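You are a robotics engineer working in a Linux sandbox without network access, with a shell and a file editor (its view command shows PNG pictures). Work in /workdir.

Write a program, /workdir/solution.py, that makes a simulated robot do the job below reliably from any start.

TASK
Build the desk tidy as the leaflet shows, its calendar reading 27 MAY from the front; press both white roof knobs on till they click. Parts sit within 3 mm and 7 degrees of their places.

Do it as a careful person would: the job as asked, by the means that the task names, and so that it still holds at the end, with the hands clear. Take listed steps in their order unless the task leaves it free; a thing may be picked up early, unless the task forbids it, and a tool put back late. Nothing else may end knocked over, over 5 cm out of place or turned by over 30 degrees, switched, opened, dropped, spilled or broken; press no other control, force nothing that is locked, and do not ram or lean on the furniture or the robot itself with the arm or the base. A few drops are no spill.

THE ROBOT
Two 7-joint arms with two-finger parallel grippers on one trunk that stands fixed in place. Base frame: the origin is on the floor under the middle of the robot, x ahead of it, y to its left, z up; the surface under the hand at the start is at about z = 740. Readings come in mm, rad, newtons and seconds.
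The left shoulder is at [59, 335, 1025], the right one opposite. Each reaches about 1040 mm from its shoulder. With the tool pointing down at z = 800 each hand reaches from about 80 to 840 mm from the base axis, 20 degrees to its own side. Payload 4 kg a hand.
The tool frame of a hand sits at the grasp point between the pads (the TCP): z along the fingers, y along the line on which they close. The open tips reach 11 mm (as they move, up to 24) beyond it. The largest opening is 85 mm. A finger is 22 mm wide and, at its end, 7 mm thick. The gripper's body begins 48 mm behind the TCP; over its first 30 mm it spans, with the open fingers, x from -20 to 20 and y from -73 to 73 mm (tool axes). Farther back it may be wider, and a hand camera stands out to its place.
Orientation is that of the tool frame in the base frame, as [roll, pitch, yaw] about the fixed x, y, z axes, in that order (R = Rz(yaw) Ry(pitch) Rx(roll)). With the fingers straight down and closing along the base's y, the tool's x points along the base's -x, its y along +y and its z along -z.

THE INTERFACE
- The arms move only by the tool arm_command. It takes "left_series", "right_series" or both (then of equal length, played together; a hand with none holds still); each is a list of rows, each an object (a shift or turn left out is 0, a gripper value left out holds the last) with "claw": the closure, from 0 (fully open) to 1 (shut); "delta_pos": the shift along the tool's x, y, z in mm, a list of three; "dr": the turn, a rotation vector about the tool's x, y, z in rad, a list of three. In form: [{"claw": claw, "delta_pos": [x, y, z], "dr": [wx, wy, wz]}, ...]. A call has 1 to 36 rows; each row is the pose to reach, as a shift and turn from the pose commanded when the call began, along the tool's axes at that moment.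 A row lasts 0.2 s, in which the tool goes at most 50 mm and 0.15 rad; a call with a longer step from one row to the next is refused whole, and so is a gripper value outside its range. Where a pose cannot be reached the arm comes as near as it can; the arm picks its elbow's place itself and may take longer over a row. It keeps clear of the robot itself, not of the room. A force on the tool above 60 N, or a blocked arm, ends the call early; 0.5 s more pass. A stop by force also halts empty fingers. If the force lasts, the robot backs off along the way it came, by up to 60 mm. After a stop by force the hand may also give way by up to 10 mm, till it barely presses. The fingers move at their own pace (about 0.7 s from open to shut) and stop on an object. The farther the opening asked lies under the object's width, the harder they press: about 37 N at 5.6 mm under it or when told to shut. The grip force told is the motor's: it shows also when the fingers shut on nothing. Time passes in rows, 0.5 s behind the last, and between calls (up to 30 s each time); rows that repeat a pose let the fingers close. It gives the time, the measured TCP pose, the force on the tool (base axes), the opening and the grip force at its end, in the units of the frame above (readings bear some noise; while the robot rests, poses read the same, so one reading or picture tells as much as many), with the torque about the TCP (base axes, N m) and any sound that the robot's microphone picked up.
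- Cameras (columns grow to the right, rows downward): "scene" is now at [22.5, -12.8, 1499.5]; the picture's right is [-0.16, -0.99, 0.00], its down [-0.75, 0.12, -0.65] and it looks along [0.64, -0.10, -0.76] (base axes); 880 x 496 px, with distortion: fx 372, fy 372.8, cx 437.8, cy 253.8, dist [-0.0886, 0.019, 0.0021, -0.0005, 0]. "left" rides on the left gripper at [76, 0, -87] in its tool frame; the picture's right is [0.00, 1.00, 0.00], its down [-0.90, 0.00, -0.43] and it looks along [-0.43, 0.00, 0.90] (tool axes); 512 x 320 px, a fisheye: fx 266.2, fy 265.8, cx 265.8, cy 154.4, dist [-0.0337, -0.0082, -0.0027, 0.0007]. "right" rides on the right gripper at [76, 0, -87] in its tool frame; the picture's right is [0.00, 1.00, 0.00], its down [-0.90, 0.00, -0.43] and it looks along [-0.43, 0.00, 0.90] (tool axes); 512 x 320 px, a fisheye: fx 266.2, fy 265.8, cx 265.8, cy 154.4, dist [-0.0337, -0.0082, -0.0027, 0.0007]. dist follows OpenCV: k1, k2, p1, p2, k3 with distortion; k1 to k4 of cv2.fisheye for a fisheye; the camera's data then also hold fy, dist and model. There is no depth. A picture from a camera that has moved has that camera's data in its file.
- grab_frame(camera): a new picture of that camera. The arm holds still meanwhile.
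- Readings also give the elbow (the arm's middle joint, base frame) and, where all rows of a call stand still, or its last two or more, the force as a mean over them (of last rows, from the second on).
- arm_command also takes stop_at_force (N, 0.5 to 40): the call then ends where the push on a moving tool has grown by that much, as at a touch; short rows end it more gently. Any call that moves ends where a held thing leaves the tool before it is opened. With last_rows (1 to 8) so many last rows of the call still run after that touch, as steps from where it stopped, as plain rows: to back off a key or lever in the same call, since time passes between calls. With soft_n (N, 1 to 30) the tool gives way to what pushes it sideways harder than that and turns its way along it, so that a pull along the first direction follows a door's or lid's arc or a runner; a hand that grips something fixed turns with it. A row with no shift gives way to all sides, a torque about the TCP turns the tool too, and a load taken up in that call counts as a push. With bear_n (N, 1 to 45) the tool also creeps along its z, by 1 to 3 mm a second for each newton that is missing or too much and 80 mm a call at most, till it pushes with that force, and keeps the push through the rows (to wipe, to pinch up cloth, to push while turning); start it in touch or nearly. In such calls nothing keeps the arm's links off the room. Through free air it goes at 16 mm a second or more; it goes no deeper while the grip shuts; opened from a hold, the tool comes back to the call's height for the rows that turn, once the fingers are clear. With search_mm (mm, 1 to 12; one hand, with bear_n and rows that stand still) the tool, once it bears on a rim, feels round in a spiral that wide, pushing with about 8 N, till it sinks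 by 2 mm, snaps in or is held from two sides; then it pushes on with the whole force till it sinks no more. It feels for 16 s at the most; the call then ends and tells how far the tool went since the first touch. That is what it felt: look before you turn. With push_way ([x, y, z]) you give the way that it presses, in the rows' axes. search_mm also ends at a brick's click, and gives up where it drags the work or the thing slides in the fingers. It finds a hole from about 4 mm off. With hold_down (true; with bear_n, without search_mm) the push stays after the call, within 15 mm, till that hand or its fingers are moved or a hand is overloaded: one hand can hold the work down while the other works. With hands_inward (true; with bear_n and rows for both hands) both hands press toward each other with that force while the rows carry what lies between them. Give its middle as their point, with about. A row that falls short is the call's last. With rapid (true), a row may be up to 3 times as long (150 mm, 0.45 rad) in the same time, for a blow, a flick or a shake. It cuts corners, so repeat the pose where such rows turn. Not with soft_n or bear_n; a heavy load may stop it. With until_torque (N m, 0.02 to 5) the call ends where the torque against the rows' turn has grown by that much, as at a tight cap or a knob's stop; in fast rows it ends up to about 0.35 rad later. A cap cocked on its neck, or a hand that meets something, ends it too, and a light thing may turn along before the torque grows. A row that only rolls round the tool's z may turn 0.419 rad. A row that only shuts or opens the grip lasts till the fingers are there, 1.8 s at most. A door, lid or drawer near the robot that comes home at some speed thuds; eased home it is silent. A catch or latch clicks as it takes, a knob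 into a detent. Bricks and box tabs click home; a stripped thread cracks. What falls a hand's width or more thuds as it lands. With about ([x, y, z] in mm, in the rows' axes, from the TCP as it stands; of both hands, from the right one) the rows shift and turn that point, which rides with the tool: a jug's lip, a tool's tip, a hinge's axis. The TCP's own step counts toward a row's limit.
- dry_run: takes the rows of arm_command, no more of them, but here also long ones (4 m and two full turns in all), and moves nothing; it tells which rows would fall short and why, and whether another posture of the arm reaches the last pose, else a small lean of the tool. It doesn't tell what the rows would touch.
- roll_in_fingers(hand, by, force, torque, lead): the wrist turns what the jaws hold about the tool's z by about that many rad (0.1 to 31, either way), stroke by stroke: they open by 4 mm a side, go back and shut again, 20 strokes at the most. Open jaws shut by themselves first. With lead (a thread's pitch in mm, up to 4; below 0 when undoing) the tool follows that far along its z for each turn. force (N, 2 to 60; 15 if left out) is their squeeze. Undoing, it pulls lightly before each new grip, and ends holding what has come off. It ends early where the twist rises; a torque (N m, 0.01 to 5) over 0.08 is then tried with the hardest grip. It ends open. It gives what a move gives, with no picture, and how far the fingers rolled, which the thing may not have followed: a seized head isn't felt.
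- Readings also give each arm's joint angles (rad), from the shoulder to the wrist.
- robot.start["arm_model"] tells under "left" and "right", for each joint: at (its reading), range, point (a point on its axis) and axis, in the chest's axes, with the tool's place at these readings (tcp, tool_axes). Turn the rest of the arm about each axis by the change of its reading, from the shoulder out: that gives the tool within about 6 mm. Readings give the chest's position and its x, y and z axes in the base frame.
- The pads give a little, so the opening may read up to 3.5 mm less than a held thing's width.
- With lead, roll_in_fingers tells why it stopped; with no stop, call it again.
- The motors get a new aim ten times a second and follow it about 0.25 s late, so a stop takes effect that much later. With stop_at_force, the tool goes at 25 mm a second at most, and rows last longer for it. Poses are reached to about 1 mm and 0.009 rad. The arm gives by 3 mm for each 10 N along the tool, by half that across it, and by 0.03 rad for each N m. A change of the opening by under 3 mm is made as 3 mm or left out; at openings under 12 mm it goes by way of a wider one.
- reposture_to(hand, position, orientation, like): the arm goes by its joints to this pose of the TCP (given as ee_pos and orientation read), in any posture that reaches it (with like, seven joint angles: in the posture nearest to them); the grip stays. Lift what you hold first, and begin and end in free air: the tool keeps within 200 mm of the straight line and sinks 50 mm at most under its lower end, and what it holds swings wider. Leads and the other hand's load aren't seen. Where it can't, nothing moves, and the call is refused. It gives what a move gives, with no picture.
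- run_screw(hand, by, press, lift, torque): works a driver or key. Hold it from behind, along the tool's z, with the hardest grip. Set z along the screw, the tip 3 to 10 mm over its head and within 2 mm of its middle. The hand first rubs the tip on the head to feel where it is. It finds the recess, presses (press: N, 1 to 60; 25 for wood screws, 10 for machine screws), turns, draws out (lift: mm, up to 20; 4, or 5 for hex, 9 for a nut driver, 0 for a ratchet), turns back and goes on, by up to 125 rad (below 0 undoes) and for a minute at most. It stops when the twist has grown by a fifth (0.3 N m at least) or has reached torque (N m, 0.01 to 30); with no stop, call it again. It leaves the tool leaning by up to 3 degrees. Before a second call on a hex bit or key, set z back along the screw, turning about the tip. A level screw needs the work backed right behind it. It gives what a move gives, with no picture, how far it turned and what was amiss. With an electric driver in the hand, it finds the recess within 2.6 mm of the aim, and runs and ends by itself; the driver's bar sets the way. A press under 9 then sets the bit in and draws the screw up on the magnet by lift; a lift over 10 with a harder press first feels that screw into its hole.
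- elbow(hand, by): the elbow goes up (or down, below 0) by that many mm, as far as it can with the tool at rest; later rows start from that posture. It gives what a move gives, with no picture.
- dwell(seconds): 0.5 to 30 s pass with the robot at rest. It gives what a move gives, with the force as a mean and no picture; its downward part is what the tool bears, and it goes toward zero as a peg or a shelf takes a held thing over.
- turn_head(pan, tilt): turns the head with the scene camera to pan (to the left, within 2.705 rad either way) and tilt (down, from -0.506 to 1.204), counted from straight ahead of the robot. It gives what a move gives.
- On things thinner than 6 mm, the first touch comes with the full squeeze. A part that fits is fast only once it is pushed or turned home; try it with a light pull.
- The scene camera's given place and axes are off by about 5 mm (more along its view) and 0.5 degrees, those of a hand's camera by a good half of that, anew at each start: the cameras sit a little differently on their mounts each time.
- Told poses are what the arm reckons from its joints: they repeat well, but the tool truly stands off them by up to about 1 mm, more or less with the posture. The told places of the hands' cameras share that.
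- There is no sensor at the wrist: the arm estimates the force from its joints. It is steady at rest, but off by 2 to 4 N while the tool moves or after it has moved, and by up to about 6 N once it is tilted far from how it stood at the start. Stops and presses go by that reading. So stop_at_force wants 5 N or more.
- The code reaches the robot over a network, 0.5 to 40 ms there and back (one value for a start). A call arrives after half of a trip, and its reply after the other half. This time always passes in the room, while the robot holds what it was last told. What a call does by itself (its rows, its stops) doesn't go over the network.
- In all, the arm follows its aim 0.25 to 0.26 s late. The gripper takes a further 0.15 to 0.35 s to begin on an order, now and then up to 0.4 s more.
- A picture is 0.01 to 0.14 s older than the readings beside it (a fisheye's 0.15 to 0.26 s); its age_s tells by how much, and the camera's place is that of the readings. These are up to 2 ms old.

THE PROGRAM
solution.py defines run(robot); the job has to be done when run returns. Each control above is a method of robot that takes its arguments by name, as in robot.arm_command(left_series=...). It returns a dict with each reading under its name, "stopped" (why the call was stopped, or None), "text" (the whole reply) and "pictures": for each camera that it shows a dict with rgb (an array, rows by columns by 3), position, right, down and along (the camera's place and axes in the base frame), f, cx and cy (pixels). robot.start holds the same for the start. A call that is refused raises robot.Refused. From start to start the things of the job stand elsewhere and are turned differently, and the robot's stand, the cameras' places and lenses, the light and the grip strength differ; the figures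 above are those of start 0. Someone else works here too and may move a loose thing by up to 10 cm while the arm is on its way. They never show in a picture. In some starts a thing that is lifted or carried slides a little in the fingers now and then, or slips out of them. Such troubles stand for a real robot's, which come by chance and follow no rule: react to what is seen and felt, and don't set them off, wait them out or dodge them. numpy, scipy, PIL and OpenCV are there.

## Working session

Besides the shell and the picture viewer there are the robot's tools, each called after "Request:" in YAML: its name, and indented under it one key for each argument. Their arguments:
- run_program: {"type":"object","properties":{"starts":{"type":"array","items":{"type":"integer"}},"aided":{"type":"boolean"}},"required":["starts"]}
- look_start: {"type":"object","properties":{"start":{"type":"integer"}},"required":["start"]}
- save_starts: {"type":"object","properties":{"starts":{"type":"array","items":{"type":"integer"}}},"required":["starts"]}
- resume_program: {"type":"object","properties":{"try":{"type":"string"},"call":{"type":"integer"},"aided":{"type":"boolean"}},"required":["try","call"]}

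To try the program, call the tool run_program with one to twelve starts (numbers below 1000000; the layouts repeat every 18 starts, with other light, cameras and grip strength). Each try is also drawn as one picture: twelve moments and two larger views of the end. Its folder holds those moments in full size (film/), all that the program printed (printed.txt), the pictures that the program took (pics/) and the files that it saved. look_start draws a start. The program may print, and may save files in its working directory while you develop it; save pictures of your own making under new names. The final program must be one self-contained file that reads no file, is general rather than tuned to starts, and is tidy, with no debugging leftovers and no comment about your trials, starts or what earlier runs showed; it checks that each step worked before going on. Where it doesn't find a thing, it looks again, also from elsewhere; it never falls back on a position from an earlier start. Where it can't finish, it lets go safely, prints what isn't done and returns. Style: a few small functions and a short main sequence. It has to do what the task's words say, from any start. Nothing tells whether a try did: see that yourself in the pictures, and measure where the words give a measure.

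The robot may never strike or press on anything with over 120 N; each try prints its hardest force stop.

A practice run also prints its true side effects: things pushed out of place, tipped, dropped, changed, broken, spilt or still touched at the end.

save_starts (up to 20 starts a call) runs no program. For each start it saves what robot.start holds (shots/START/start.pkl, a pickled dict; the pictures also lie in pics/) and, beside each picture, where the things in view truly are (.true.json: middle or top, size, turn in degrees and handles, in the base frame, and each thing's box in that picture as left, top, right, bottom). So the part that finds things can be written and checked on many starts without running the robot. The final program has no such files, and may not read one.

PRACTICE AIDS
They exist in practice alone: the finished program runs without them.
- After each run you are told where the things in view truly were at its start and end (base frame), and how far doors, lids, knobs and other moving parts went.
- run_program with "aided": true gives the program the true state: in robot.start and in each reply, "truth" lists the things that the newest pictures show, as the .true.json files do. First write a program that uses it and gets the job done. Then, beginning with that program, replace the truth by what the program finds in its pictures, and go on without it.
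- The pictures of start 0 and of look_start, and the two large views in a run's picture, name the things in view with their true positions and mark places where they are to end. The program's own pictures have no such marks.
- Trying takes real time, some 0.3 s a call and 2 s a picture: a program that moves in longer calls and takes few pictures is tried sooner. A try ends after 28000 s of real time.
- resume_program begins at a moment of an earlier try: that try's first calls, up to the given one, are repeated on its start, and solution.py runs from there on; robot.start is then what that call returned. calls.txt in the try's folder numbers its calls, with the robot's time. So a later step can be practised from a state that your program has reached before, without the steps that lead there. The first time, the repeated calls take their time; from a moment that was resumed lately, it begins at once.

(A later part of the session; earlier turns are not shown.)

```bash
cd /workdir/dev; cat src/15_kit.py src/17_parts.py
```

```text
# ---------------------------------------------------------------- the kit
# A part's frame lies as in the finished tidy: x to the right seen from the front, y to the back, z up.

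def gap(u):
    return u - 3.25, u + 3.25


def tall_wall(side):
    """The ledge is on the face that looks to the middle of the tidy."""
    ledge = (*sorted((-3 * side, -8.5 * side)), -38, 21.5, 0, 26, "wood")
    return Shape([(-3, 3, -38, 38, 0, 84, "purple"), (-3, 3, -15, 9, -8, 0, "purple"), ledge],
                 [(-4, 4, *gap(-25), 45, 85), (-4, 4, *gap(25), -1, 35)], [(-2.3, 2.3, -11.3, -6.7, 84, 100, "wood")])


def flower():
    hearts = [put(spin(Y, k * np.pi / 3), 10 * Z) + 24 * Z for k in range(6)]
    petals = np.vstack([ring(heart, Y, 6.7, 18) for heart in hearts])
    outer = (np.linalg.norm(petals[:, None, :3] - hearts, axis=2).min(1) > 6.6) & (petals[:, 2] > 12.5)
    face = np.vstack([petals[outer & (np.linalg.norm(petals[:, :3] - 24 * Z, axis=1) > 10)], ring(24 * Z, Y, 5.3)])
    return Shape([(-13, 13, -3, 3, 0, 7.5, "orange"), (-9, 9, -3, 3, -6, 0, "orange")], (),
                 [(-6, 6, -3, 3, 7.5, 37, "orange"), (-15.2, 15.2, -3, 3, 16, 32, "orange")],
                 [face + [0, y, 0, 0, 0, 0] for y in (-3, 3)])


def bar(colour):
    return Shape([(-36, 36, -6, 6, -6, 6, colour)])


def cube(colour):
    return Shape([(-18, 18, -18, 18, -18, 18, colour)])


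BASE = Shape([(-130, 130, -46, 46, -13, 0, "wood")],
             [*both((*gap(40.5), -16.3, 8.2, -9, 1)), *both((*gap(108.5), -16.3, 8.2, -9, 1)),
              *both((42.3, 72.8, *gap(24), -9, 1))])
BACK_WALL = Shape([(-123.5, 123.5, -3, 3, 0, 70, "wood"), *both((42.5, 72.5, -3, 3, -8, 0, "wood"))],
                  [c for x, z in ((40.5, 35), (74.5, 52), (108.5, 35)) for c in both((*gap(x), -4, 4, z, 71))])
END_WALL = Shape([(-3, 3, -38, 38, 0, 70, "teal"), (-3, 3, -15, 9, -8, 0, "teal")],
                 [(-4, 4, *gap(-25), 45, 71), (-4, 4, *gap(25), -1, 35)])
DIVIDER = Shape([(-3, 3, -38, 38, 0, 70, "yellow")], [(-4, 4, *gap(y), -1, 52) for y in (-25, 25)])
FRONT_PANEL = Shape([(-43, 43, -3, 3, 45, 70, "pink"), (-36.7, 43, -3, 3, 0, 45, "pink")],
                    [(*gap(28), -4, 4, -1, 45), (*gap(-6), -4, 4, 52, 71)])
DRAWER = Shape([(-31.5, 31.5, -28.5, -24.6, 0, 24, "pink"), (-31.5, 31.5, 25, 28.5, 0, 24, "wood"),
                *both((28, 31.5, -24.6, 25, 0, 24, "wood")), (-28, 28, -24.6, 25, 0, 3.8, "wood")],
               blunt=[(-6, 6, -39.5, -28.5, 6, 18, None)], rim=0)
SHELF = Shape([(-37, 37, -29.5, 29.5, 0, 6, "wood"), (-25, 25, 8.5, 14.4, 6, 34, "wood")])
ROOF = Shape([(-52, 52, -29, 29, 0, 6, "wood")], [(-9.2, 9.2, *gap(0), -1, 7)],
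             curves=[ring([x, 0, z], Z, 2.7, 8) for x in (-40.5, 40.5) for z in (0, 6)])
KNOB = Ball(8.35, 7.3, "white")

TABLE_TOP = 740.0
TABLE = Shape([(-400, 400, -605, 605, -25, 0, "table")], step=25)
WALLS = Shape([(400, 900, -1100, 1100, -100, 1200, None), (-900, 900, -1100, -605, -100, 1200, None)])
LEAFLET = Shape([(0, 2, -215, 215, 0, 308, "paper")], step=12)
MAT = Shape([(-131, 131, -135, 135, 0, 6, "dark")], step=8)
STAND = Shape([(-126, 126, -28, 28, -12, 0, "dark")], step=8)
RACK = Shape([(-136, 136, -126, 48, -12, 0, "dark")], step=8)


# Printed marks as bitmaps: digits of 16 x 24 dots a mm apart, words of 48 x 12 dots 2/3 mm apart.
MARKS = {
    "0": "01800ff01ff83ffc7c3c781e781ef81ef81ef81ef81ff81ff81ff81ff81ff81ef81ef81e783e7c3c3ffc3ff80ff003c0",
    "1": "01c007e00fe03fe07fe073e001e001e001e001e001e001e001e001e001e001e003e003e003f03ffe7fff7fff7fff7fff",
    "2": "000007f01ffc3ffe7c3e781e301f001e001e003e007e00fc01f803f007e00fc01f803f007e00ff00ffffffffffffffff",
    "3": "03c01ff83ffc7ffe7c3e781e001e001e003e00fc03f803f803fc007e003f001f301f781ff83f7fff7ffe3ffc1ff80000",
    "4": "00000078007c00fc01fc03fc03fc077c0e3c0e3c1c3c3c3c783c703cf03cf87effffffffffff00fe007e003e003e003c",
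    "6": "00000ff01ff83ffc7c3c781c7800f000f000f3f0fff8fffcfc3ef81ef81ef01ff01ff81e781e7c3e3ffc1ffc0ff00180",
    "7": "ffffffffffffffff001f003e003c007c00f800f001f001e003e003c007c007c007800f800f800f800f800f800f800f80",
    "8": "07e01ff83ffc7c3e781e781e781e781e3c3c3ffc0ff00ff03ffc7c3e781ef81ff81ff81ff81f781e7c3e3ffc1ff807e0",
    "MAY": "00000020000001e1c070030001e3e0ff9f8003fff1ff3f8003fffffe3f0003fffffe3f00"
           "03fffffe3e0003ffffff3c0001ffffff3c0001ffff9e3c0001ff7f0c3c00001c0e000800",
    "JUNE": "07800ce0c7fc07cc1cf0effc03dc1cf8ef1801dc1cf8ef0001dc1cfcef0001dc1cffeffc"
            "01dc1cffeffc01dc1ce7ef00018c1ce7ef003f8f38e3ef803f87f8c3effe1e03e001c7fc",
    "JULY": "00c003c0081001ff07e01c3801ff07f01ef001ff87f00ff001ff87f007e001ff87f007c0"
            "01ff87f803c001ff8ff803c007fffffe03c00ff7fffe07c00fe3fffe07c00fc1f8f86180"}


def printed(text, depth, normal, up=Z):
    """A printed face: its pose on the part and its marks at two dots a mm."""
    rows, scale = (24, 2) if len(text) == 1 else (12, 4 / 3)
    dots = np.unpackbits(np.frombuffer(bytes.fromhex(MARKS[text]), np.uint8)).reshape(rows, -1)
    marks = np.pad(cv2.resize(dots.astype(np.float32), None, fx=scale, fy=scale), 3)
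    return aimed(depth * normal, normal, up), cv2.GaussianBlur(marks, (0, 0), 1)


Grip = namedtuple("Grip", "T width cost")


def grips(at, across, width, tilts=(0, 15, 30, 42), up=Z, play=11.0, cost=0.0):
    """Grips in a part's frame that close along across and reach down to at, leaning by each tilt either way."""
    found = []
    for tilt in sorted({side * t * DEG for t in tilts for side in (1, -1)}):
        back, rise = put(spin(across, tilt), up), 11 * np.sin(tilt)
        tips = at + abs(rise) * up - np.clip(rise, -play, play) * np.cross(across, up)
        found += [Grip(aimed(tips + back * tip_reach(width), -back, flip * across), width, cost + tilt ** 2)
                  for flip in (1, -1)]
    return found


@lru_cache
def spare_grips(shape):
    """Grips across a shape from each of its six sides: in the middle and near the ends, deep and less deep."""
    solid = Shape([(*box, None) for box, colour in zip(shape.boxes, shape.colours) if colour])
    found = []
    for up, across in itertools.product([*AXES, *-AXES], AXES):
        if abs(up @ across) > 0.5:
            continue
        side = np.cross(across, up)
        s, a, h = (solid.frame @ np.c_[side, across, up]).T
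        end = np.ptp(s) / 2 - 12
        for off in (0, -end, end) if end > 15 else (0,):
            at = (s.min() + s.max()) / 2 + off
            near, deepest = abs(s - at) < 11, h.min() + 1.5
            for height in {max(h[near].max() - depth, deepest) for depth in (17, 33 * (len(shape.boxes) > 1) or 17)}:
                span = a[near & (h > height + 1)]
                if np.ptp(span) < 80:
                    tips = side * at + up * height + across * (span.min() + span.max()) / 2
                    found += grips(tips, across, np.ptp(span), (0, 20, 35, 45, 55), up, max(end + 4 - abs(off), 3),
                                   0.5 + abs(off) / 30 + np.ptp(span) / 80)
    return found


ONE_WAY = [np.eye(4)]
TWO_WAYS = [np.eye(4), spin(Z, np.pi)]
BAR_WAYS = [S for S in CUBE_WAYS if S[0, 0]]


class Part(Body):
    """A piece of the kit, and how it goes into the tidy.

    place is its pose there, same lists the turns of it that are as good, and holds the grips to set it with.
    way lists the poses, from its place, that it is led through; at the last one it is let go. With a push,
    it is then pushed home at that height. It is lined up with the part named in on, or else with the base.
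    """

    def __init__(self, name, shape, place, holds, same=ONE_WAY, way=ONE_WAY, push=None, on=None, prints=()):
        super().__init__(shape)
        self.name, self.place, self.same, self.way, self.push, self.on = name, place, same, way, push, on
        self.holds = [hold._replace(T=S @ hold.T) for S in (same if len(same) > 2 else ONE_WAY) for hold in holds]
        self.prints, self.home, self.seat, self.lost_at, self.tried = prints, None, None, None, Counter()

    @property
    def grips(self):
        return self.holds + (spare_grips(self.shape) if len(self.shape.sharp) else [])

    @property
    def placed(self):
        return self.seat is not None

    @property
    def racked(self):
        return self.is_racked(self.T)

    def is_racked(self, T):
        """Whether it would stand, at this pose, in the holder that it came in."""
        return self.home is not None and misfit(T, self.home) < 30


def rolled(x, z, angle, edge):
    """A shift, and a roll about the bottom edge at x = edge that lifts the other one."""
    return pose([x + edge, 0, z], Y * angle * DEG * np.sign(edge)) @ pose(-X * edge)


def kit():
    """The parts in the order of the leaflet."""
    sides = {"left": -1, "right": 1}
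    cube_hold = grips(Z * 2, Y, 36, (0, 15))
    return [
        Part("back wall", BACK_WALL, pose(24 * Y), [g for x in (0, -57, 57) for g in grips([x, 0, 54], Y, 6, (0, 15, 30, 40, 50), cost=abs(x) / 30)],
             TWO_WAYS),
        *(Part(f"{n} tall wall", tall_wall(s), pose([40.5 * s, -1, 0]), grips(64 * Z, X, 6)) for n, s in sides.items()),
        *(Part(f"{n} end wall", END_WALL, pose([108.5 * s, -1, 0]), grips(52 * Z, X, 6)) for n, s in sides.items()),
        *(Part(f"{n} front panel", FRONT_PANEL, pose([80.5 * s, -26, 0], Z * np.pi * (s < 0)),
               grips([-6, 0, 52], Y, 6, (0, 15)) + grips([-6, 0, 58], Y, 6, (0, 15, 30), cost=1)) for n, s in sides.items()),
        *(Part(f"{n} divider", DIVIDER, pose([74.5 * s, -1, 0]),
               grips(53 * Z, X, 6) + grips(58 * Z, X, 6, cost=1), TWO_WAYS) for n, s in sides.items()),
        Part("drawer", DRAWER, pose(-8.5 * Y), grips([0, -17.5, 4], X, 63, (15, 25, 35), play=0), push=1.5,
             way=[pose(-28 * Y) @ W for W in (rolled(2, 28, 7, -31.5), rolled(2, 22, 7, -31.5), rolled(-0.8, 22, 7, -31.5),
                                              pose([-0.8, 0, 22]), pose([0, 0, 15]), pose())]),
        Part("shelf", SHELF, pose([0, -9, 26]), grips([0, 11.45, 19], Y, 5.9, (0,)),
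             way=[pose([0, -6, 0])], push=1.5),
        Part("green bar", bar("green"), pose([0, -6.5, 38]), grips(Z * -4, Y, 12, (0, 15)), BAR_WAYS, [pose(-21 * Y)], 5.5, "shelf"),
        Part("blue bar", bar("blue"), pose([0, -18.5, 38]), grips(Z * -0.3, Y, 12, (0, 15)), BAR_WAYS, [pose(-12.5 * Y)], 5.5, "shelf"),
        Part("white bar", bar("white"), pose([0, -30.5, 38]), grips(Z * 1.5, Y, 12, (0,)), way=[pose([0, -1.2, 5])],
             push=5.5, on="shelf", prints=[printed("MAY", 6, -Y), printed("JUNE", 6, Z, Y), printed("JULY", 6, Y)]),
        Part("pink cube", cube("pink"), pose([-18.5, -19, 62]), cube_hold, on="shelf", way=[pose([4, -1, 50]), pose([4, -1, 4]), pose([-0.3, -1, 4]), pose([-0.3, -1, 0])],
             prints=[printed("2", 18, -Y), printed("0", 18, Z, Y), printed("1", 18, -X), printed("3", 18, X),
                     printed("4", 18, Y)]),
        Part("cream cube", cube("cream"), pose([18.5, -19, 62]), cube_hold, on="shelf", way=[pose([0, -1, 0])],
             prints=[printed("7", 18, -Y), printed("6", 18, Z, Y), printed("0", 18, -X), printed("1", 18, X),
                     printed("2", 18, Y), printed("8", 18, -Z, -Y)]),
        Part("roof", ROOF, pose([0, -10, 84]), grips(Z * -1, Y, 58, (0, 15, 30)), TWO_WAYS),
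        *(Part(f"{n} knob", KNOB, pose([40.5 * s, -10, 97.3]), grips(-5.8 * Z, Y, 16.7),
               [spin(Z, a * DEG) for a in range(0, 360, 30)], on="roof") for n, s in sides.items()),
        Part("flower", flower(), pose([0, -10, 90]), grips(20 * Z, Y, 6), TWO_WAYS, on="roof")]


# How the flat parts come packed in their rack.
RACKED = {"left end wall": pose([-110, 0, 0]), "left divider": pose([-66, 0, -8]), "left tall wall": pose([-22, 0, 0]),
          "right end wall": pose([22, 0, 0]), "right divider": pose([66, 0, -8]), "right tall wall": pose([110, 0, 0]),
          "left front panel": pose([-79.2, -92, -8], Z * np.pi), "right front panel": pose([20.9, -92, -8]),
          "flower": pose([105, -92, 0])}
```

```bash
cd /workdir/dev; cat src/20_vision.py
```

```text
# ---------------------------------------------------------------- seeing

# Each colour as log(r / g) and log(b / g) off grey, and its least and greatest brightness over the table's.
COLOURS = {"table": (-0.13, 0.09, 0.3, 9), "blue": (-0.42, 0.38, 0, 9), "green": (-0.34, -0.38, 0, 9),
           "teal": (-0.76, -0.06, 0, 9), "pink": (0.43, 0.15, 0, 9), "purple": (0.25, 0.5, 0, 9),
           "wood": (0.15, -0.29, 0, 9), "cream": (0.08, -0.2, 0, 9), "yellow": (0.18, -0.75, 0, 9),
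           "orange": (0.5, -0.55, 0, 9), "white": (0, -0.02, 0, 9), "paper": (0.02, -0.05, 0.55, 9),
           "dark": (-0.02, 0.03, 0, 0.85)}


class Camera(Body):
    """What a camera's views share: the small error of its mount, and how it shows grey and the table."""

    def __init__(self):
        super().__init__(None, np.eye(4))
        self.grey, self.bright = None, None


def picture_pose(picture):
    u, _, vt = np.linalg.svd(np.c_[picture["right"], picture["down"], picture["along"]])
    return pose(picture["position"], u @ vt)


class View:
    """A picture with the camera's pose and lens, and the robot's hands and their loads that stand in it."""

    def __init__(self, picture, told, camera, hands=(), loads=()):
        self.told, self.camera, self.hands, self.loads = told, camera, hands, loads
        self.focal = np.array([picture["f"], picture.get("fy", picture["f"])])
        self.centre = np.array([picture["cx"], picture["cy"]])
        self.dist = np.asarray(picture.get("dist", np.zeros(5)), float)
        self.fisheye = picture.get("model") == "fisheye"
        self.rgb = cv2.GaussianBlur(picture["rgb"].astype(np.float32), (0, 0), 0.6)
        self.logs, self.maps = np.log(self.rgb + 4), {}
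        if camera.grey is None:
            self.balance()

    @property
    def T(self):
        return self.told @ self.camera.T

    @property
    def eye(self):
        return self.T[:3, 3]

    def seen_from(self, frame):
        """The same view with all poses given in another frame, for looking at the hands' loads."""
        view = copy.copy(self)
        view.told, view.loads = inv(frame) @ self.told, ()
        view.hands = [Body(hand.shape, inv(frame) @ hand.T) for hand in self.hands]
        return view

    def lens(self, q):
        """Pixels of points in the camera's own frame."""
        xy, z, k = q[..., :2], q[..., 2:], self.dist
        if self.fisheye:
            r = np.linalg.norm(xy, axis=-1, keepdims=True) + 1e-9
            t = np.minimum(np.arctan2(r, z), 1.4)
            xy = xy / r * t * np.polyval([*k[3::-1], 1], t * t)
        else:
            xy = np.clip(xy / np.maximum(z, 1e-3), -2, 2)
            r2 = (xy ** 2).sum(-1, keepdims=True)
            xy = xy * (np.polyval([k[4], k[1], k[0], 1], r2) + 2 * xy @ k[[3, 2], None]) + r2 * k[[3, 2]]
        return xy * self.focal + self.centre

    def pixels(self, points):
        return self.lens(put(inv(self.T), points))

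    def slope(self, points):
        """Pixels per mm along the base's axes, as (n, 2, 3)."""
        uv = self.pixels(points[..., None, :] + np.r_[AXES, -AXES] / 2)
        return np.swapaxes(uv[..., :3, :] - uv[..., 3:, :], -1, -2)

    def sees(self, points, bodies=()):
        uv = self.pixels(points)
        ok = (uv > 4).all(1) & (uv < np.array(self.rgb.shape[1::-1]) - 5).all(1)
        if self.fisheye:
            ok &= np.linalg.norm(uv - self.centre, axis=1) < 245
        for body in [*self.hands, *self.loads, *bodies]:
            ok[ok] = ~body.hides(points[ok], self.eye)
        return ok

    def sample(self, uv, image=None):
        return cv2.remap(self.rgb if image is None else image, np.ascontiguousarray(uv, np.float32), None,
                         cv2.INTER_LINEAR, borderMode=cv2.BORDER_REPLICATE)

    def balance(self):
        """Learns the camera's colour cast from the bluer half of the table's middle."""
        spots = np.mgrid[340:700:10, -250:300:10, TABLE_TOP:TABLE_TOP + 1].reshape(3, -1).T
        logs = self.sample(self.pixels(spots[self.sees(spots)])[None], self.logs)[0]
        blue = logs[:, 2] - logs[:, 0]
        table = np.median(logs[blue >= np.percentile(blue, 60)], axis=0)
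        self.camera.grey, self.camera.bright = table[[0, 2]] - table[1] - [-0.15, 0.11], table.mean()

    def likeness(self, colour):
        """For each pixel, how well it shows the colour, from 0 to 1."""
        if colour not in self.maps:
            *hue, least, most = COLOURS[colour]
            tint = np.insert(hue + self.camera.grey, 1, 0)
            darkest, top = self.logs[..., [tint.argmin()]], np.log(max(np.percentile(self.rgb, 99.8), 230) + 4)
            top = top if colour in ("wood", "cream") else np.inf
            hue, seen = (logs[..., [0, 2]] - logs[..., [1]] - self.camera.grey
                         for logs in (np.minimum(darkest + tint - tint.min(), top), self.logs))
            size = np.linalg.norm(hue, axis=-1, keepdims=True) + 1e-6
            depth = np.clip((seen * hue).sum(-1, keepdims=True) / size ** 2, 0.7, 1.4)
            like = np.exp(-((seen - depth * hue) ** 2 / (0.085 + 0.1 * size) ** 2).sum(-1))
            like *= np.clip((top - darkest[..., 0]) / 0.06, 0, 1)
            light = np.exp(self.logs.mean(-1) - self.camera.bright)
            like *= (light > least) & (light < most)
            if colour == "white":
                around = cv2.medianBlur(self.rgb[..., 0].astype(np.uint8), 91 if self.fisheye else 21)
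                like *= np.clip((self.logs[..., 0] - np.log(around + 4.0) - 0.03) / 0.12, 0, 1)
            self.maps[colour] = like.astype(np.float32)
        return self.maps[colour]

    def cover(self, bodies, rim=0.0, colours=None):
        """The pixels that the bodies cover, or only their boxes of some colours."""
        mask = np.zeros(self.rgb.shape[:2], np.float32)
        for body in bodies:
            for box, colour in zip(body.shape.boxes + np.tile([-rim, rim], 3), body.shape.colours):
                q = put(inv(self.T) @ body.T, np.vstack([p for p, _ in box_lines(box, 50)]))
                q = q[q[:, 2] > 0.2 * np.linalg.norm(q, axis=1)]
                if len(q) and (colours is None or colour in colours):
                    cv2.fillConvexPoly(mask, cv2.convexHull(self.lens(q).round().astype(np.int32)), 1)
        return mask

    def unexplained(self, colour, known):
        """For each pixel, how well it shows the colour where none of the known bodies accounts for that."""
        alike = [c for c in COLOURS if np.hypot(*np.subtract(COLOURS[c], COLOURS[colour])[:2]) < 0.33]
        alike = {*alike, "paper"} - {"table", "dark"}
        return np.minimum(2 * self.likeness(colour), 1) * (1 - self.cover(known, 1.5 if self.fisheye else 5, alike))

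    def grain(self, blur):
        """Edge strength and direction about each pixel, as a vector at twice the edge's angle."""
        if blur not in self.maps:
            gx, gy = (cv2.Sobel(self.rgb, cv2.CV_32F, i, 1 - i) / 4 for i in (1, 0))
            twice = np.dstack([(gy * gy - gx * gx).sum(-1), -2 * (gx * gy).sum(-1)])
            floor = (10 + 0.1 * self.rgb.mean(-1, keepdims=True)) ** 2
            twice /= np.linalg.norm(twice, axis=-1, keepdims=True) + floor
            self.maps[blur] = cv2.GaussianBlur(twice, (0, 0), blur)
        return self.maps[blur]

    def edge_points(self, body, bodies):
        """The body's edge points that are in sight, in its own frame."""
        edges = body.shape.outline(put(inv(body.T), self.eye))
        return edges[self.sees(put(body.T, edges[:, :3]), bodies)]

    def face_points(self, body, bodies):
        """The body's surface points that face the camera in plain sight, and their colours."""
        faces, colours = body.shape.faces
        points, normals = put(body.T, faces[:, :3]), faces[:, 3:] @ body.T[:3, :3].T
        ok = ((self.eye - points) * normals).sum(1) > 0.3 * np.linalg.norm(self.eye - points, axis=1)
        ok[ok] = self.sees(points[ok], bodies)
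        return points[ok], colours[ok]

    def traces(self, T, edges):
        """Edge points in the base frame, with their slopes and their directions in the picture."""
        points = put(T, edges[:, :3])
        slope = self.slope(points)
        tangent = np.einsum("nij,nj->ni", slope, edges[:, 3:] @ T[:3, :3].T)
        return points, slope, tangent / (np.linalg.norm(tangent, axis=1, keepdims=True) + 1e-9)

    def nearest_edges(self, uv, tangent, reach):
        """Offsets across each edge point to the likeliest picture edge, and their strength (0 to 1)."""
        t = np.arange(-reach - 1.5, reach + 1.6, 0.5)
        line = uv[:, None] + t[:, None] * (tangent[:, ::-1] * [-1, 1])[:, None]
        profile = sum(self.sample(line + s * tangent[:, None]) for s in (-1.5, -0.5, 0.5, 1.5)) / 4
        step = np.linalg.norm(profile[:, 3:] - profile[:, :-3], axis=2)
        t = t[1:-2] + 0.25
        a, b, c = step[:, :-2], step[:, 1:-1], step[:, 2:]
        floor = 4 + 0.04 * profile.mean((1, 2))[:, None]
        strength = np.where((b > a) & (b >= c) & (b > floor), b / (b + 3 * floor), 0)
        best = (strength * np.exp(-(t[1:-1] / reach) ** 2)).argmax(1)
        a, b, c, strength = (v[np.arange(len(uv)), best] for v in (a, b, c, strength))
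        return t[1:-1][best] + 0.25 * (a - c) / np.minimum(a - 2 * b + c, -1e-6), strength


def motion_terms(across, points, T):
    """Pixels per shift and turn of the frame T, along its own axes."""
    g = across @ T[:3, :3]
    return np.c_[g, np.cross(put(inv(T), points), g)]


def fit(views, bodies, free, others=(), reaches=(5, 4, 3, 2, 1.5, 1.5)):
    """Moves bodies and camera mounts till the models' edges lie on those in the pictures.

    free maps each of them to its leeway (three shifts, three turns); others only hide things.
    Returns for each body which of its edge points in sight lie on a picture edge.
    """
    index = {thing: slice(6 * i, 6 * i + 6) for i, thing in enumerate(free)}
    first = {thing: thing.local for thing in free}
    prior = 1 / np.concatenate([np.broadcast_to(s, 6) for s in free.values()]) ** 2
    for k, reach in enumerate(reaches):
        if k % 3 == 0:
            shown = {(v, b): v.edge_points(b, [*bodies, *others]) for v in views for b in bodies}
        A, y, strengths, agree = [np.zeros((0, len(prior)))], [[]], [[]], {b: [[]] for b in bodies}
        for (view, body), edges in shown.items():
            if len(edges):
                points, slope, tangent = view.traces(body.T, edges)
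                offset, strength = view.nearest_edges(view.pixels(points), tangent, reach)
                across = np.einsum("ni,nij->nj", tangent[:, ::-1] * [-1, 1], slope)
                rows = np.zeros((len(points), len(prior)))
                for thing in {body, body.parent} & set(free):
                    rows[:, index[thing]] = motion_terms(across, points, thing.T)
                if view.camera in free:
                    rows[:, index[view.camera]] = -motion_terms(across, points, view.T)
                A.append(rows), y.append(offset), strengths.append(strength)
                agree[body].append((strength > 0) & (np.abs(offset) < 0.8))
        A, y, strengths = np.vstack(A), np.concatenate(y), np.concatenate(strengths)
        drift = np.concatenate([twist(inv(first[thing]) @ thing.local) for thing in free])
        step = np.zeros(len(prior))
        for scale in (reach, reach / 2, reach / 4, reach / 4):
            w = 4 * strengths / (1 + ((y - A @ step) / scale) ** 2) ** 2
            step = np.linalg.solve(A.T * w @ A + np.diag(prior), A.T @ (w * y) - prior * drift)
        for thing, i in index.items():
            thing.local = thing.local @ pose(step[i][:3], step[i][3:])
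    return [np.concatenate(agree[body]) for body in bodies]


def share(agreements):
    """The share of edge points that lie on a picture edge; a handful of points counts for little."""
    points = np.concatenate(agreements)
    return points.sum() / max(len(points), 12)


def match(view, bodies, shifts=np.zeros((1, 3)), others=(), blur=1.0):
    """How well the bodies, shifted by each of the shifts, agree with the picture's colours and edges."""
    def under(points, slope, image):
        return view.sample(view.pixels(points)[:, None] + np.swapaxes(slope @ shifts.T, 1, 2), image)

    hues, lines = [np.zeros((2, len(shifts)))], [np.zeros((4, len(shifts)))]
    for body in bodies:
        points, colours = view.face_points(body, [*bodies, *others])
        for colour in set(colours):
            some = points[colours == colour][::1 + len(points) // 100]
            hues.append(under(some, view.slope(some), view.likeness(colour)))
        edges = view.edge_points(body, [*bodies, *others])
        if len(edges):
            points, slope, t = view.traces(body.T, edges[::1 + len(edges) // 120])
            twice = np.c_[t[:, 0] ** 2 - t[:, 1] ** 2, 2 * t[:, 0] * t[:, 1]]
            lines.append(np.maximum(np.einsum("nsk,nk->ns", under(points, slope, view.grain(blur)), twice), 0))
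    return np.vstack(hues).mean(0) * np.vstack(lines).mean(0)


def search(view, bodies, starts, span, others=()):
    """Slides the first body, with its children, about each start pose; gives (score, pose), best first."""
    root, kept, found = bodies[0], bodies[0].local, []
    size = max(2 * np.linalg.norm(starts[0][:3, 3] - view.eye) / view.focal[0], span / 8)
    n = int(span / size + 0.01)
    shifts = size * np.mgrid[-n:n + 1, -n:n + 1, 0:1].reshape(3, -1).T
    for T in starts:
        root.T = T
        scores = match(view, bodies, shifts, others, blur=1.0 if span < 8 * size else 2.0)
        found.append((scores.max(), pose(shifts[scores.argmax()]) @ T))
    root.local = kept
    return sorted(found, key=lambda f: -f[0])


def blobs(view, like, shape, rest, table):
    """Places on the table, as (score, place), where a map of the picture shows a patch like a shape at any heading."""
    cell, corners = 3, put(rest, shape.corners)
    level = corners[:, 2].mean()
    grid = np.moveaxis(np.mgrid[-400:400:cell, -600:600:cell, 0:1][..., 0], 0, -1) + [*table.T[:2, 3], level]
    behind = view.eye + (grid - view.eye) * (view.eye[2] - TABLE_TOP) / (view.eye[2] - level)
    seen = view.sees(grid.reshape(-1, 3)).reshape(grid.shape[:2])
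    seen &= (np.abs(put(inv(table.T), behind)[..., :2]) < TABLE.hi[:2] - 12).all(-1)
    flat, best = view.sample(view.pixels(grid), like) * seen, -np.inf
    slant = np.average(grid, (0, 1), flat + 1e-9 * seen + 1e-15) - view.eye
    for turn in np.arange(0, np.pi, np.pi / 18):
        p = put(spin(Z, turn), corners - corners.mean(0))
        p = (p - p[:, 2:] * np.clip(slant / slant[2], -1.5, 1.5))[:, 1::-1] / cell
        half = int(np.abs(p).max()) + 5
        inner = np.zeros((2 * half + 1, 2 * half + 1))
        cv2.fillConvexPoly(inner, cv2.convexHull((p + half).round().astype(np.int32)), 1)
        rim = cv2.dilate(inner, np.ones((7, 7))) - inner
        best = np.maximum(best, cv2.filter2D(flat, -1, inner / inner.sum() - 0.7 * rim / rim.sum()))
    peaks = np.argwhere((best == cv2.dilate(best, np.ones((13, 13)))) & (best > 0.02))
    return sorted(((best[i, j], grid[i, j]) for i, j in peaks), key=lambda peak: -peak[0])


def evidence(view, shape, table, known):
    """For each of a shape's colours a map: 1 where it shows unexplained, -1 where it lacks and nothing may hide it."""
    standing = [*view.hands, *(body for body in known if body.shape.colours[0] != "dark")]
    over_table, plain = np.pad(view.cover([table], 25)[1:-1, 1:-1], 1), 1 - view.cover(standing)
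    return [over_table * (view.unexplained(colour, known) - plain * np.maximum(1 - 2 * view.likeness(colour), 0))
            for colour in np.unique(shape.faces[1])]


def aspect_match(view, maps, grain, shape, poses, near):
    """How much of the maps the shape covers at each pose, and how well its edges run along the picture's."""
    def pixels(points):
        return view.lens(points @ np.swapaxes(M[:, :3, :3], 1, 2) + M[:, None, :3, 3])

    M = inv(view.T) @ poses
    eyes = -np.einsum("nji,nj->ni", M[:, :3, :3], M[:, :3, 3]) - shape.middle
    points, colours, areas, edges = (table[(eyes @ SIGHTS.T).argmax(1)] for table in shape.aspects)
    uv, nearness = pixels(points), np.minimum(((view.eye - near) ** 2).sum() / (eyes ** 2).sum(1), 1.5)
    score = sum(view.sample(uv, layer) * (colours == i) for i, layer in enumerate(maps)).mean(1) * areas * nearness
    if grain is not None:
        uv = pixels(edges[..., :3])
        twice = np.exp(2j * np.angle((pixels(edges[..., :3] + edges[..., 3:]) - uv) @ [1, 1j]))
        score += 3 * np.maximum((view.sample(uv, grain) @ [1, -1j] * twice).real, 0).mean(1) * np.clip(score, 0, 0.6)
    return score


def jostled(poses, about, shift, angle, random):
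    """The poses, each shifted and turned at random about one of its own points."""
    moves, sizes = np.tile(np.eye(4), (len(poses), 1, 1)), random.uniform(0.2, 1, (len(poses), 1))
    moves[:, :3, :3] = Rotation.from_rotvec(random.normal(0, angle, (len(poses), 3)) * sizes).as_matrix()
    moves[:, :3, 3] = random.normal(0, shift, (len(poses), 3)) * sizes
    return poses @ pose(about) @ moves @ pose(-about)


def locate(views, shape, near, table, known):
    """Poses of any tilt near a place in which a shape fills the unexplained patches of its colours, best first."""
    def scores(poses, size):
        each = [aspect_match(view, [cv2.GaussianBlur(layer, (0, 0), 1 + 3 * size) for layer in layers],
                             view.grain(0.6 + 6 * size) if size < 0.5 else None, shape, poses, near)
                for view, layers in zip(views, maps)]
        lowest = (poses[:, 2, :3] @ shape.box_corners.T).min(1) + poses[:, 2, 3] - TABLE_TOP
        astray = np.maximum(abs(lowest - 52) - 53, np.linalg.norm(poses[:, :3] @ [*shape.middle, 1] - near, axis=1) - 120)
        return (np.mean(each, 0) + np.min(each, 0)) / 2 - 0.05 * np.maximum(astray, 0)

    random, maps = np.random.default_rng(0), [evidence(view, shape, table, known) for view in views]
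    poses = jostled(np.tile(pose(near + 15 * Z - shape.middle), (8000, 1, 1)), shape.middle, 45, 9, random)
    poses, angle = poses[np.argsort(-scores(poses, 1))], min(40 / shape.size.max(), 0.7)
    for count, size in (200, 1), (80, 0.5), (40, 0.35), (0, 0.3), (25, 0.2), (15, 0.08):
        poses = poses[:count] if count else np.array([T @ S for T in poses[:8] for S in [np.eye(4), *shape.flips[0]]])
        for _ in range(7):
            tries = np.r_[poses, jostled(np.tile(poses, (15, 1, 1)), shape.middle, 14 * size, angle * size, random)]
            values = scores(tries, size).reshape(16, -1)
            poses = tries.reshape(16, -1, 4, 4)[values.argmax(0), np.arange(len(poses))][np.argsort(-values.max(0))]
    NOTE("locate", values.max())
    distinct = [T for i, T in enumerate(poses) if all(misfit(T, U) > 8 for U in poses[:i])]
    return distinct[:4] if values.max() > 0.12 else []


def hue_share(views, body, others):
    """How well the body's faces show their colours in the views, from 0 to 1."""
    found = [np.zeros(2)]
    for view in views:
        points, colours = view.face_points(body, [body, *others])
        found += [view.sample(view.pixels(points[colours == c])[None], view.likeness(c))[0] for c in set(colours)]
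    return np.concatenate(found).mean()


def legibility(views, body, prints, others):
    """How well the marks on the body's faces agree with the prints, each (pose of the face, bitmap)."""
    total = 0.0
    for view, (face, marks) in itertools.product(views, prints):
        T, (h, w) = body.T @ face, marks.shape
        facing = T[:3, 2] @ unit(view.eye - T[:3, 3])
        row, column = np.mgrid[:h, :w]
        points = put(T, np.dstack([column - (w - 1) / 2, (h - 1) / 2 - row, 0 * row]) / 2)
        if facing > 0.3 and view.sees(points[::h - 1, ::w - 1].reshape(-1, 3), others).all():
            ink = cv2.morphologyEx(view.sample(view.pixels(points), view.logs).mean(-1), cv2.MORPH_BLACKHAT, np.ones((15, 15)))
            total += facing * (cv2.matchTemplate(ink, marks[2:-2, 2:-2], cv2.TM_CCOEFF_NORMED).max() ** 3 - 0.3)
    return total
```

```bash
cd /workdir/dev; cat src/30_arm.py src/40_desk.py
```

```text
# ---------------------------------------------------------------- the arms

UPPER_ARM, FOREARM, HAND = 420.8, 314.3, 309.5
JOINT_LOW = np.array([-2.9, -1.9, -3.0, 0.16, -1.75, -1.95, -2.8])
JOINT_HIGH = np.array([2.9, 1.9, 3.0, 2.42, 1.75, 1.95, 2.8])
OPEN = 85
BACK_OFF = 70
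LINKS = [Shape([], blunt=[(-50, 50, -50, 50, -40, length + 40, None)]) for length in (UPPER_ARM, FOREARM)]


class Arm:
    """One arm with its gripper and camera."""

    def __init__(self, robot, name):
        self.robot, self.name = robot, name
        self.side = 1 if name == "left" else -1
        self.signs = np.array([-self.side, 1, self.side, 1, self.side, 1, self.side])
        self.shoulder = np.array(robot.start["chest position"]) + [60, 330 * self.side, 0]
        self.rest = aimed([210, 410 * self.side, 1050], -Z, -Y)
        self.clicks = 0
        self.read(robot.start)
        self.aim, self.held, self.span = self.T, None, 0
        self.mount = inv(self.T) @ picture_pose(robot.start["pictures"][name])
        self.camera = Camera()

    def read(self, reply):
        turn = Rotation.from_euler("xyz", reply[self.name + "_orientation"]).as_matrix()
        self.T = pose(reply[self.name + "_ee_pos"], turn)
        self.q = np.array(reply[self.name + "_joint angles"]) * self.signs
        self.width = reply[self.name + "_grip_width"]
        self.force = np.array(reply[self.name + "_contact_force"])
        self.stop, self.reply = reply.get("stopped"), reply
        self.clicks += "click" in str(reply.get("heard"))

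    def posture(self, T):
        """Joint angles with the elbow up for one pose or many; NaN where they would near a limit or the head."""
        wrist = T[..., :3, 3] - HAND * T[..., :3, 2]
        d = wrist - self.shoulder
        span = np.linalg.norm(d, axis=-1)
        bend = np.arccos(np.clip((span ** 2 - UPPER_ARM ** 2 - FOREARM ** 2) / (2 * UPPER_ARM * FOREARM), -1, 1))
        lean = np.arccos(d[..., 2] / span) - np.arctan2(FOREARM * np.sin(bend), UPPER_ARM + FOREARM * np.cos(bend))
        swing = np.arctan2(d[..., 1], d[..., 0])
        forearm = Rotation.from_euler("ZY", np.c_[swing.ravel(), np.ravel(lean + bend)]).inv().as_matrix()
        M = forearm.reshape(T[..., :3, :3].shape) @ T[..., :3, :3] * [-1, -1, 1]
        s = np.where(M[..., 0, 2] > 0, 1, -1)
        q = np.stack([swing, lean, 0 * s, bend, np.arctan2(s * M[..., 1, 2], s * M[..., 0, 2]),
                      s * np.arccos(np.clip(M[..., 2, 2], -1, 1)), np.arctan2(s * M[..., 2, 1], -s * M[..., 2, 0])], -1)
        ok = ((q > JOINT_LOW) & (q < JOINT_HIGH)).all(-1) & (np.abs(q[..., 5]) > 0.25)
        ok &= np.hypot(wrist[..., 0] + 60, wrist[..., 1]) > 140
        return np.where(ok[..., None], q, np.nan)

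    def chain(self, q):
        """The poses of the upper arm, the forearm and the tool at joint angles q."""
        upper = pose(self.shoulder) @ spin(Z, q[0]) @ spin(Y, q[1]) @ spin(Z, q[2])
        fore = upper @ pose(Z * UPPER_ARM, Y * q[3])
        return upper, fore, fore @ pose(Z * FOREARM, Z * q[4]) @ spin(Y, q[5]) @ pose(Z * HAND, Z * (q[6] + np.pi))

    def strain(self, T):
        """How awkward poses are for this arm; infinite where they are out of reach."""
        bend, roll, pitch, twirl = np.moveaxis(self.posture(T)[..., 3:], -1, 0)
        over = np.stack([0.3 - bend, 0.6 - bend, bend - 2.1, abs(roll) - 0.6, 0.7 - pitch, pitch - 1.7, abs(twirl) - 1.9], -1)
        return np.nan_to_num(np.maximum(over, 0) @ [20, 4, 3, 1, 2, 4, 1] + 0.1 * abs(twirl), nan=np.inf, posinf=np.inf)

    def detour(self, T):
        """The largest joint turn from here to each pose."""
        return np.nan_to_num(np.abs(self.posture(T) - self.q).max(-1))

    def lifted(self, T, height):
        """The pose raised to a height, and shifted toward the shoulder or away if it must be."""
        inward = unit((self.shoulder - T[:3, 3]) * [1, 1, 0])
        tries = [pose(inward * d + Z * (height - T[2, 3])) @ T for d in (0, 30, -30, 60, -60, 100, 150)]
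        return next((U for U in tries if self.strain(U) < np.inf), T)

    def bodies(self, T, width=None):
        """The hand and what it holds, with the tool at T."""
        hand = Body(gripper(round(self.width if width is None else width)), T)
        return [hand, Body(self.held.shape, T @ self.held.local)] if self.held else [hand]

    def limbs(self, q, width=None):
        """The whole arm at joint angles q."""
        *links, tool = self.chain(q)
        return [*map(Body, LINKS, links), *self.bodies(tool, width)]

    def jump(self, T, splits=3):
        """Goes by the joints, through free air; a way that the robot refuses is taken in halves."""
        q = self.posture(T)
        try:
            self.read(self.robot.reposture_to(hand=self.name, position=T[:3, 3].tolist(),
                                              orientation=Rotation.from_matrix(T[:3, :3]).as_euler("xyz").tolist(),
                                              like=(q * self.signs).tolist()))
        except self.robot.Refused:
            if not splits:
                raise Mishap(f"the {self.name} arm finds no way") from None
            self.jump(self.chain((self.q + q) / 2)[2], splits - 1)
            return self.jump(T, splits - 1)
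        self.aim = self.T if self.stop else T
        self.check_hold()
        if self.stop:
            raise Mishap(f"the {self.name} arm was stopped")

    def move(self, *poses, step=30.0, width=None, **options):
        """Goes straight from pose to pose; returns whether the last one was reached without a stop."""
        path = [self.aim]
        for T in poses:
            distance, angle = apart(path[-1], T)
            path += between(path[-1], T, int(max(distance / step, angle / min(0.1, step / 80))) + 1)
        claw = {} if width is None else {"claw": float(np.clip(1 - width / OPEN, 0, 1))}
        for i in range(0, len(path) - 1, 36):
            leg = path[i:i + 37]
            shifts = [twist(inv(self.aim) @ T).tolist() for T in leg[1:]]
            rows = [{"delta_pos": d[:3], "dr": d[3:], **claw} for d in shifts]
            self.read(self.robot.arm_command(**{self.name + "_series": rows}, **options))
            if "out of reach" in self.reply["text"] and misfit(self.T, leg[-1]) > 4:
                self.stop = self.stop or "out of reach"
            if self.stop:
                line = [T for A, B in zip(leg, leg[1:]) for T in between(A, B, 20)]
                self.aim = min(line, key=lambda T: np.linalg.norm(T[:3] - self.T[:3]))
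                self.aim = self.aim if apart(self.aim, self.T)[0] < 3 else self.T
                break
            self.aim = leg[-1]
        self.check_hold()
        return not self.stop

    def feel(self, *poses, force=10):
        """Goes slowly, and stops at a touch."""
        return self.move(*poses, step=2.5, stop_at_force=force)

    def bear(self, force, **options):
        """Presses straight down with a force."""
        rows = {self.name + "_series": [{"delta_pos": [0, 0, 0]}] * 10}
        self.read(self.robot.arm_command(**rows, bear_n=force, push_way=(-self.aim[2, :3]).tolist(), **options))
        self.aim = self.T
        NOTE("bear", options, self.force, self.reply.get("heard"), self.stop, self.reply["text"].split("\n")[-4:])
        self.check_hold()

    def check_hold(self):
        """Notices the loss of the held part, which is then looked for under the hand."""
        part = self.held
        if part and ("left the tool" in (self.stop or "") or self.width < max(self.span - 4, 1)):
            self.release()
            part.local, part.lost_at = None, part.middle
            raise Mishap("it slipped out of the fingers")

    def release(self):
        part, self.held = self.held, None
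        part.parent, part.local = None, part.T

    def grip(self, width):
        self.move(self.aim, width=width)


# ---------------------------------------------------------------- the desk: what is where, and moving about

STILL = [0.01] * 3 + [1e-4] * 3
MOUNT = [3, 3, 3, 0.006, 0.006, 0.006]


class Desk:
    """Both arms, and all that is known to stand on the table."""

    def __init__(self, robot):
        self.robot, self.head = robot, Camera()
        self.arms = [Arm(robot, name) for name in HANDS]
        self.table, self.leaflet, self.mat, self.rack, self.stand, self.base = (
            Body(shape) for shape in (TABLE, LEAFLET, MAT, RACK, STAND, BASE))
        self.walls = Body(WALLS, np.eye(4), self.table)
        self.parts = {part.name: part for part in kit()}

    def other(self, arm):
        return self.arms[arm is self.arms[0]]

    def tidy(self):
        return [self.base, *(part for part in self.parts.values() if part.placed)]

    def things(self, *without):
        """What stands on the table, as far as it has been found."""
        every = [self.leaflet, self.mat, self.rack, self.stand, self.base, *self.parts.values()]
        without = [*without, *(arm.held for arm in self.arms)]
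        return [body for body in every if body.local is not None and body not in without]

    def goal(self, part):
        under = self.parts.get(part.on)
        return (under.T @ inv(under.place) if under else self.base.T) @ part.place

    def floor(self, point):
        """The height of the table, or of the mat on it, under a point."""
        on_mat = self.mat.local is not None and MAT.holds(put(inv(self.mat.T), point) * [1, 1, 0] + Z)
        return TABLE_TOP + MAT.hi[2] * on_mat

    def room(self, bodies, *without, enough=25.0):
        """The least distance from the bodies to anything in the room."""
        fixed = [self.table, self.walls] if self.table.local is not None else []
        return min(body.clearance(self.things(*without) + fixed, enough) for body in bodies)

    def free_space(self, *without):
        """A function that tells how far points on the table are from its edge and from the things on it."""
        cell, corner = 3, self.table.T[:2, 3] - 900
        free = np.zeros((600, 600), np.uint8)
        for body in [self.table, *self.things(*without)]:
            outline = (put(body.T, body.shape.corners)[:, :2] - corner) / cell
            cv2.fillConvexPoly(free, cv2.convexHull(outline.round().astype(np.int32)), int(body is self.table))
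        gaps = cell * cv2.distanceTransform(free, cv2.DIST_L2, 5).T
        return lambda points: gaps[tuple(np.moveaxis((points[..., :2] - corner) / cell + 0.5, -1, 0).astype(int))]

    def headroom(self, shape, T, *without, gap=15.0):
        """How far a shape at T has to rise till it can be carried off."""
        for rise in range(150, -1, -3):
            if self.room([Body(shape, raised(T, rise))], *without, enough=gap) < gap:
                return rise + 3
        return 0

    def lift(self, part):
        """How far a part is to be lifted to be over its neighbours."""
        near = [body for body in self.things(part, self.leaflet) if part.clearance([body], 45) < 45]
        top = max([TABLE_TOP, *(put(body.T, body.shape.corners)[:, 2].max() for body in near)])
        return max(top - put(part.T, part.shape.corners)[:, 2].min() + 15, 35)

    def arm_room(self, arm, q, width=None, enough=25.0):
        """The least room that an arm has at joint angles q; it keeps a wider berth of the other arm."""
        if np.isnan(q).any():
            return -np.inf
        limbs, others = arm.limbs(q, width), self.other(arm).limbs(self.other(arm).q)
        enough = min(limb.clearance(others, 1.6 * enough) for limb in limbs) / 1.6
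        return self.room(limbs[2:], enough=enough)

    def crowds(self, arm, T):
        """Whether an arm with its tool at T comes near the other one at its rest."""
        other = self.other(arm)
        others = other.limbs(other.posture(other.rest))[:3]
        return min(limb.clearance(others, 40) for limb in arm.limbs(np.nan_to_num(arm.posture(T)))) < 40

    def swept_room(self, arm, start, end):
        """The least room along a move by the joints."""
        count = int(np.nan_to_num(np.abs(end - start) @ [25, 25, 10, 20, 12, 12, 6])) + 3
        return min(self.arm_room(arm, q) for q in np.linspace(start, end, count))

    def travel(self, arm, T, width=None):
        """Takes the hand through free air to T, over whatever is in the way; an idle other arm makes way first."""
        if T is not arm.rest:
            self.make_way(arm)
        if width is not None and abs(arm.width - width) > 3:
            arm.grip(width)
        wanted, best = min(self.arm_room(arm, arm.q), self.arm_room(arm, arm.posture(T)), 22) - 4, (-np.inf, [])
        for (inward, back), height in itertools.product(((0, 0), (0, 110), (90, 0)), (0, 860, 910, 960, 1010, 1070)):
            ends = [U if U is arm.rest else pose(unit((arm.shoulder - U[:3, 3]) * [1, 1, 0]) * inward) @ U @ pose(-Z * back)
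                    for U in (arm.aim, T)]
            route = [arm.lifted(U, max(height, U[2, 3])) for U in ends if inward or back or U[2, 3] < height] + [T]
            joints = [arm.q, *map(arm.posture, route)]
            room = min(self.swept_room(arm, *leg) for leg in zip(joints, joints[1:]))
            best = max(best, (room, route), key=lambda b: b[0])
            if room >= wanted:
                break
        NOTE("travel", arm.name, len(best[1]), best[0], wanted) if best[0] < wanted else None
        if best[0] < min(wanted, 3) or not best[1]:
            raise Mishap(f"the {arm.name} arm has no free way")
        for U in best[1]:
            arm.jump(U)

    def park(self, arm):
        if arm.aim is not arm.rest:
            self.travel(arm, arm.rest)
            arm.aim = arm.rest

    def make_way(self, arm):
        if not self.other(arm).held:
            self.park(self.other(arm))

    def viewpoints(self, arm, body, distance, variety=1.0, keep_off=()):
        """Tool poses from which the hand's camera sees a body well, each as unlike those before it as is handy."""
        self.make_way(arm)
        other = self.other(arm)
        choices = np.array(list(itertools.product((1, 1.15, 1.3, 1.5), range(0, 360, 30), (15, 33, 48, 62), range(0, 360, 20))))
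        eyes = np.tile(np.eye(4), (len(choices), 1, 1))
        eyes[:, :3, :3] = Rotation.from_euler("ZYZ", choices[:, [3, 2, 1]] - [0, 180, 0], degrees=True).as_matrix()
        eyes[:, :3, 3] = body.middle - eyes[:, :3, 2] * distance * choices[:, :1]
        shown = np.resize(body.exposure(eyes[:72, :3, 3], [*self.things(body), other.bodies(other.T)[0]]), len(eyes))
        tools = eyes @ inv(arm.mount)
        joints = arm.posture(tools)
        costs = (0.5 * arm.strain(tools) + 0.3 * arm.detour(tools) + 2 * (1 + tools[:, 2, 2])
                 + 4 * choices[:, 0] + abs(choices[:, 2] - 33) / 40 + 8 * (1 - np.minimum(shown, 0.8)) ** 2)
        costs[~(joints[:, 5] > 0.35) | (tools[:, 2, 2] > -0.5) | (shown < 0.1)] = np.inf
        novelty = np.full(len(tools), 1.7)
        while costs.min() < np.inf:
            i = np.argmin(costs - variety * novelty)
            T, costs[i] = tools[i], np.inf
            if arm.bodies(T, OPEN)[0].clearance(keep_off, 35) >= 35 and self.arm_room(arm, joints[i], OPEN, 28) >= 28:
                yield T
                novelty = np.minimum(novelty, Rotation.from_matrix(T[:3, :3].T @ tools[:, :3, :3]).magnitude())

    def stereo(self, arm, baseline=50):
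        """Two pictures: one from here and one from a step aside."""
        views = [self.look(arm)]
        steps = [pose(put(spin(Z, a * DEG), X * baseline) + 10 * Z) @ arm.aim for a in range(0, 360, 45)]
        across = [abs((T[:3, 3] - arm.aim[:3, 3]) @ arm.aim[:3, 1]) / baseline for T in steps]
        costs = [arm.strain(T) - self.arm_room(arm, arm.posture(T)) / 2 - 3 * a for T, a in zip(steps, across)]
        if min(costs) < 0:
            arm.move(steps[np.argmin(costs)])
            views.append(self.look(arm))
        return views

    def look(self, arm):
        """A picture from a hand's camera."""
        arm.read(self.robot.dwell(seconds=0.5))
        self.other(arm).read(arm.reply)
        for each in self.arms:
            each.check_hold()
        picture = self.robot.grab_frame(camera=arm.name)["pictures"][arm.name]
        hands = [Body(gripper(round(a.width), 1), a.T) for a in self.arms]
        loads = [Body(a.held.shape, a.held.T) for a in self.arms if a.held]
        return View(picture, arm.T @ arm.mount, arm.camera, hands, loads)
```

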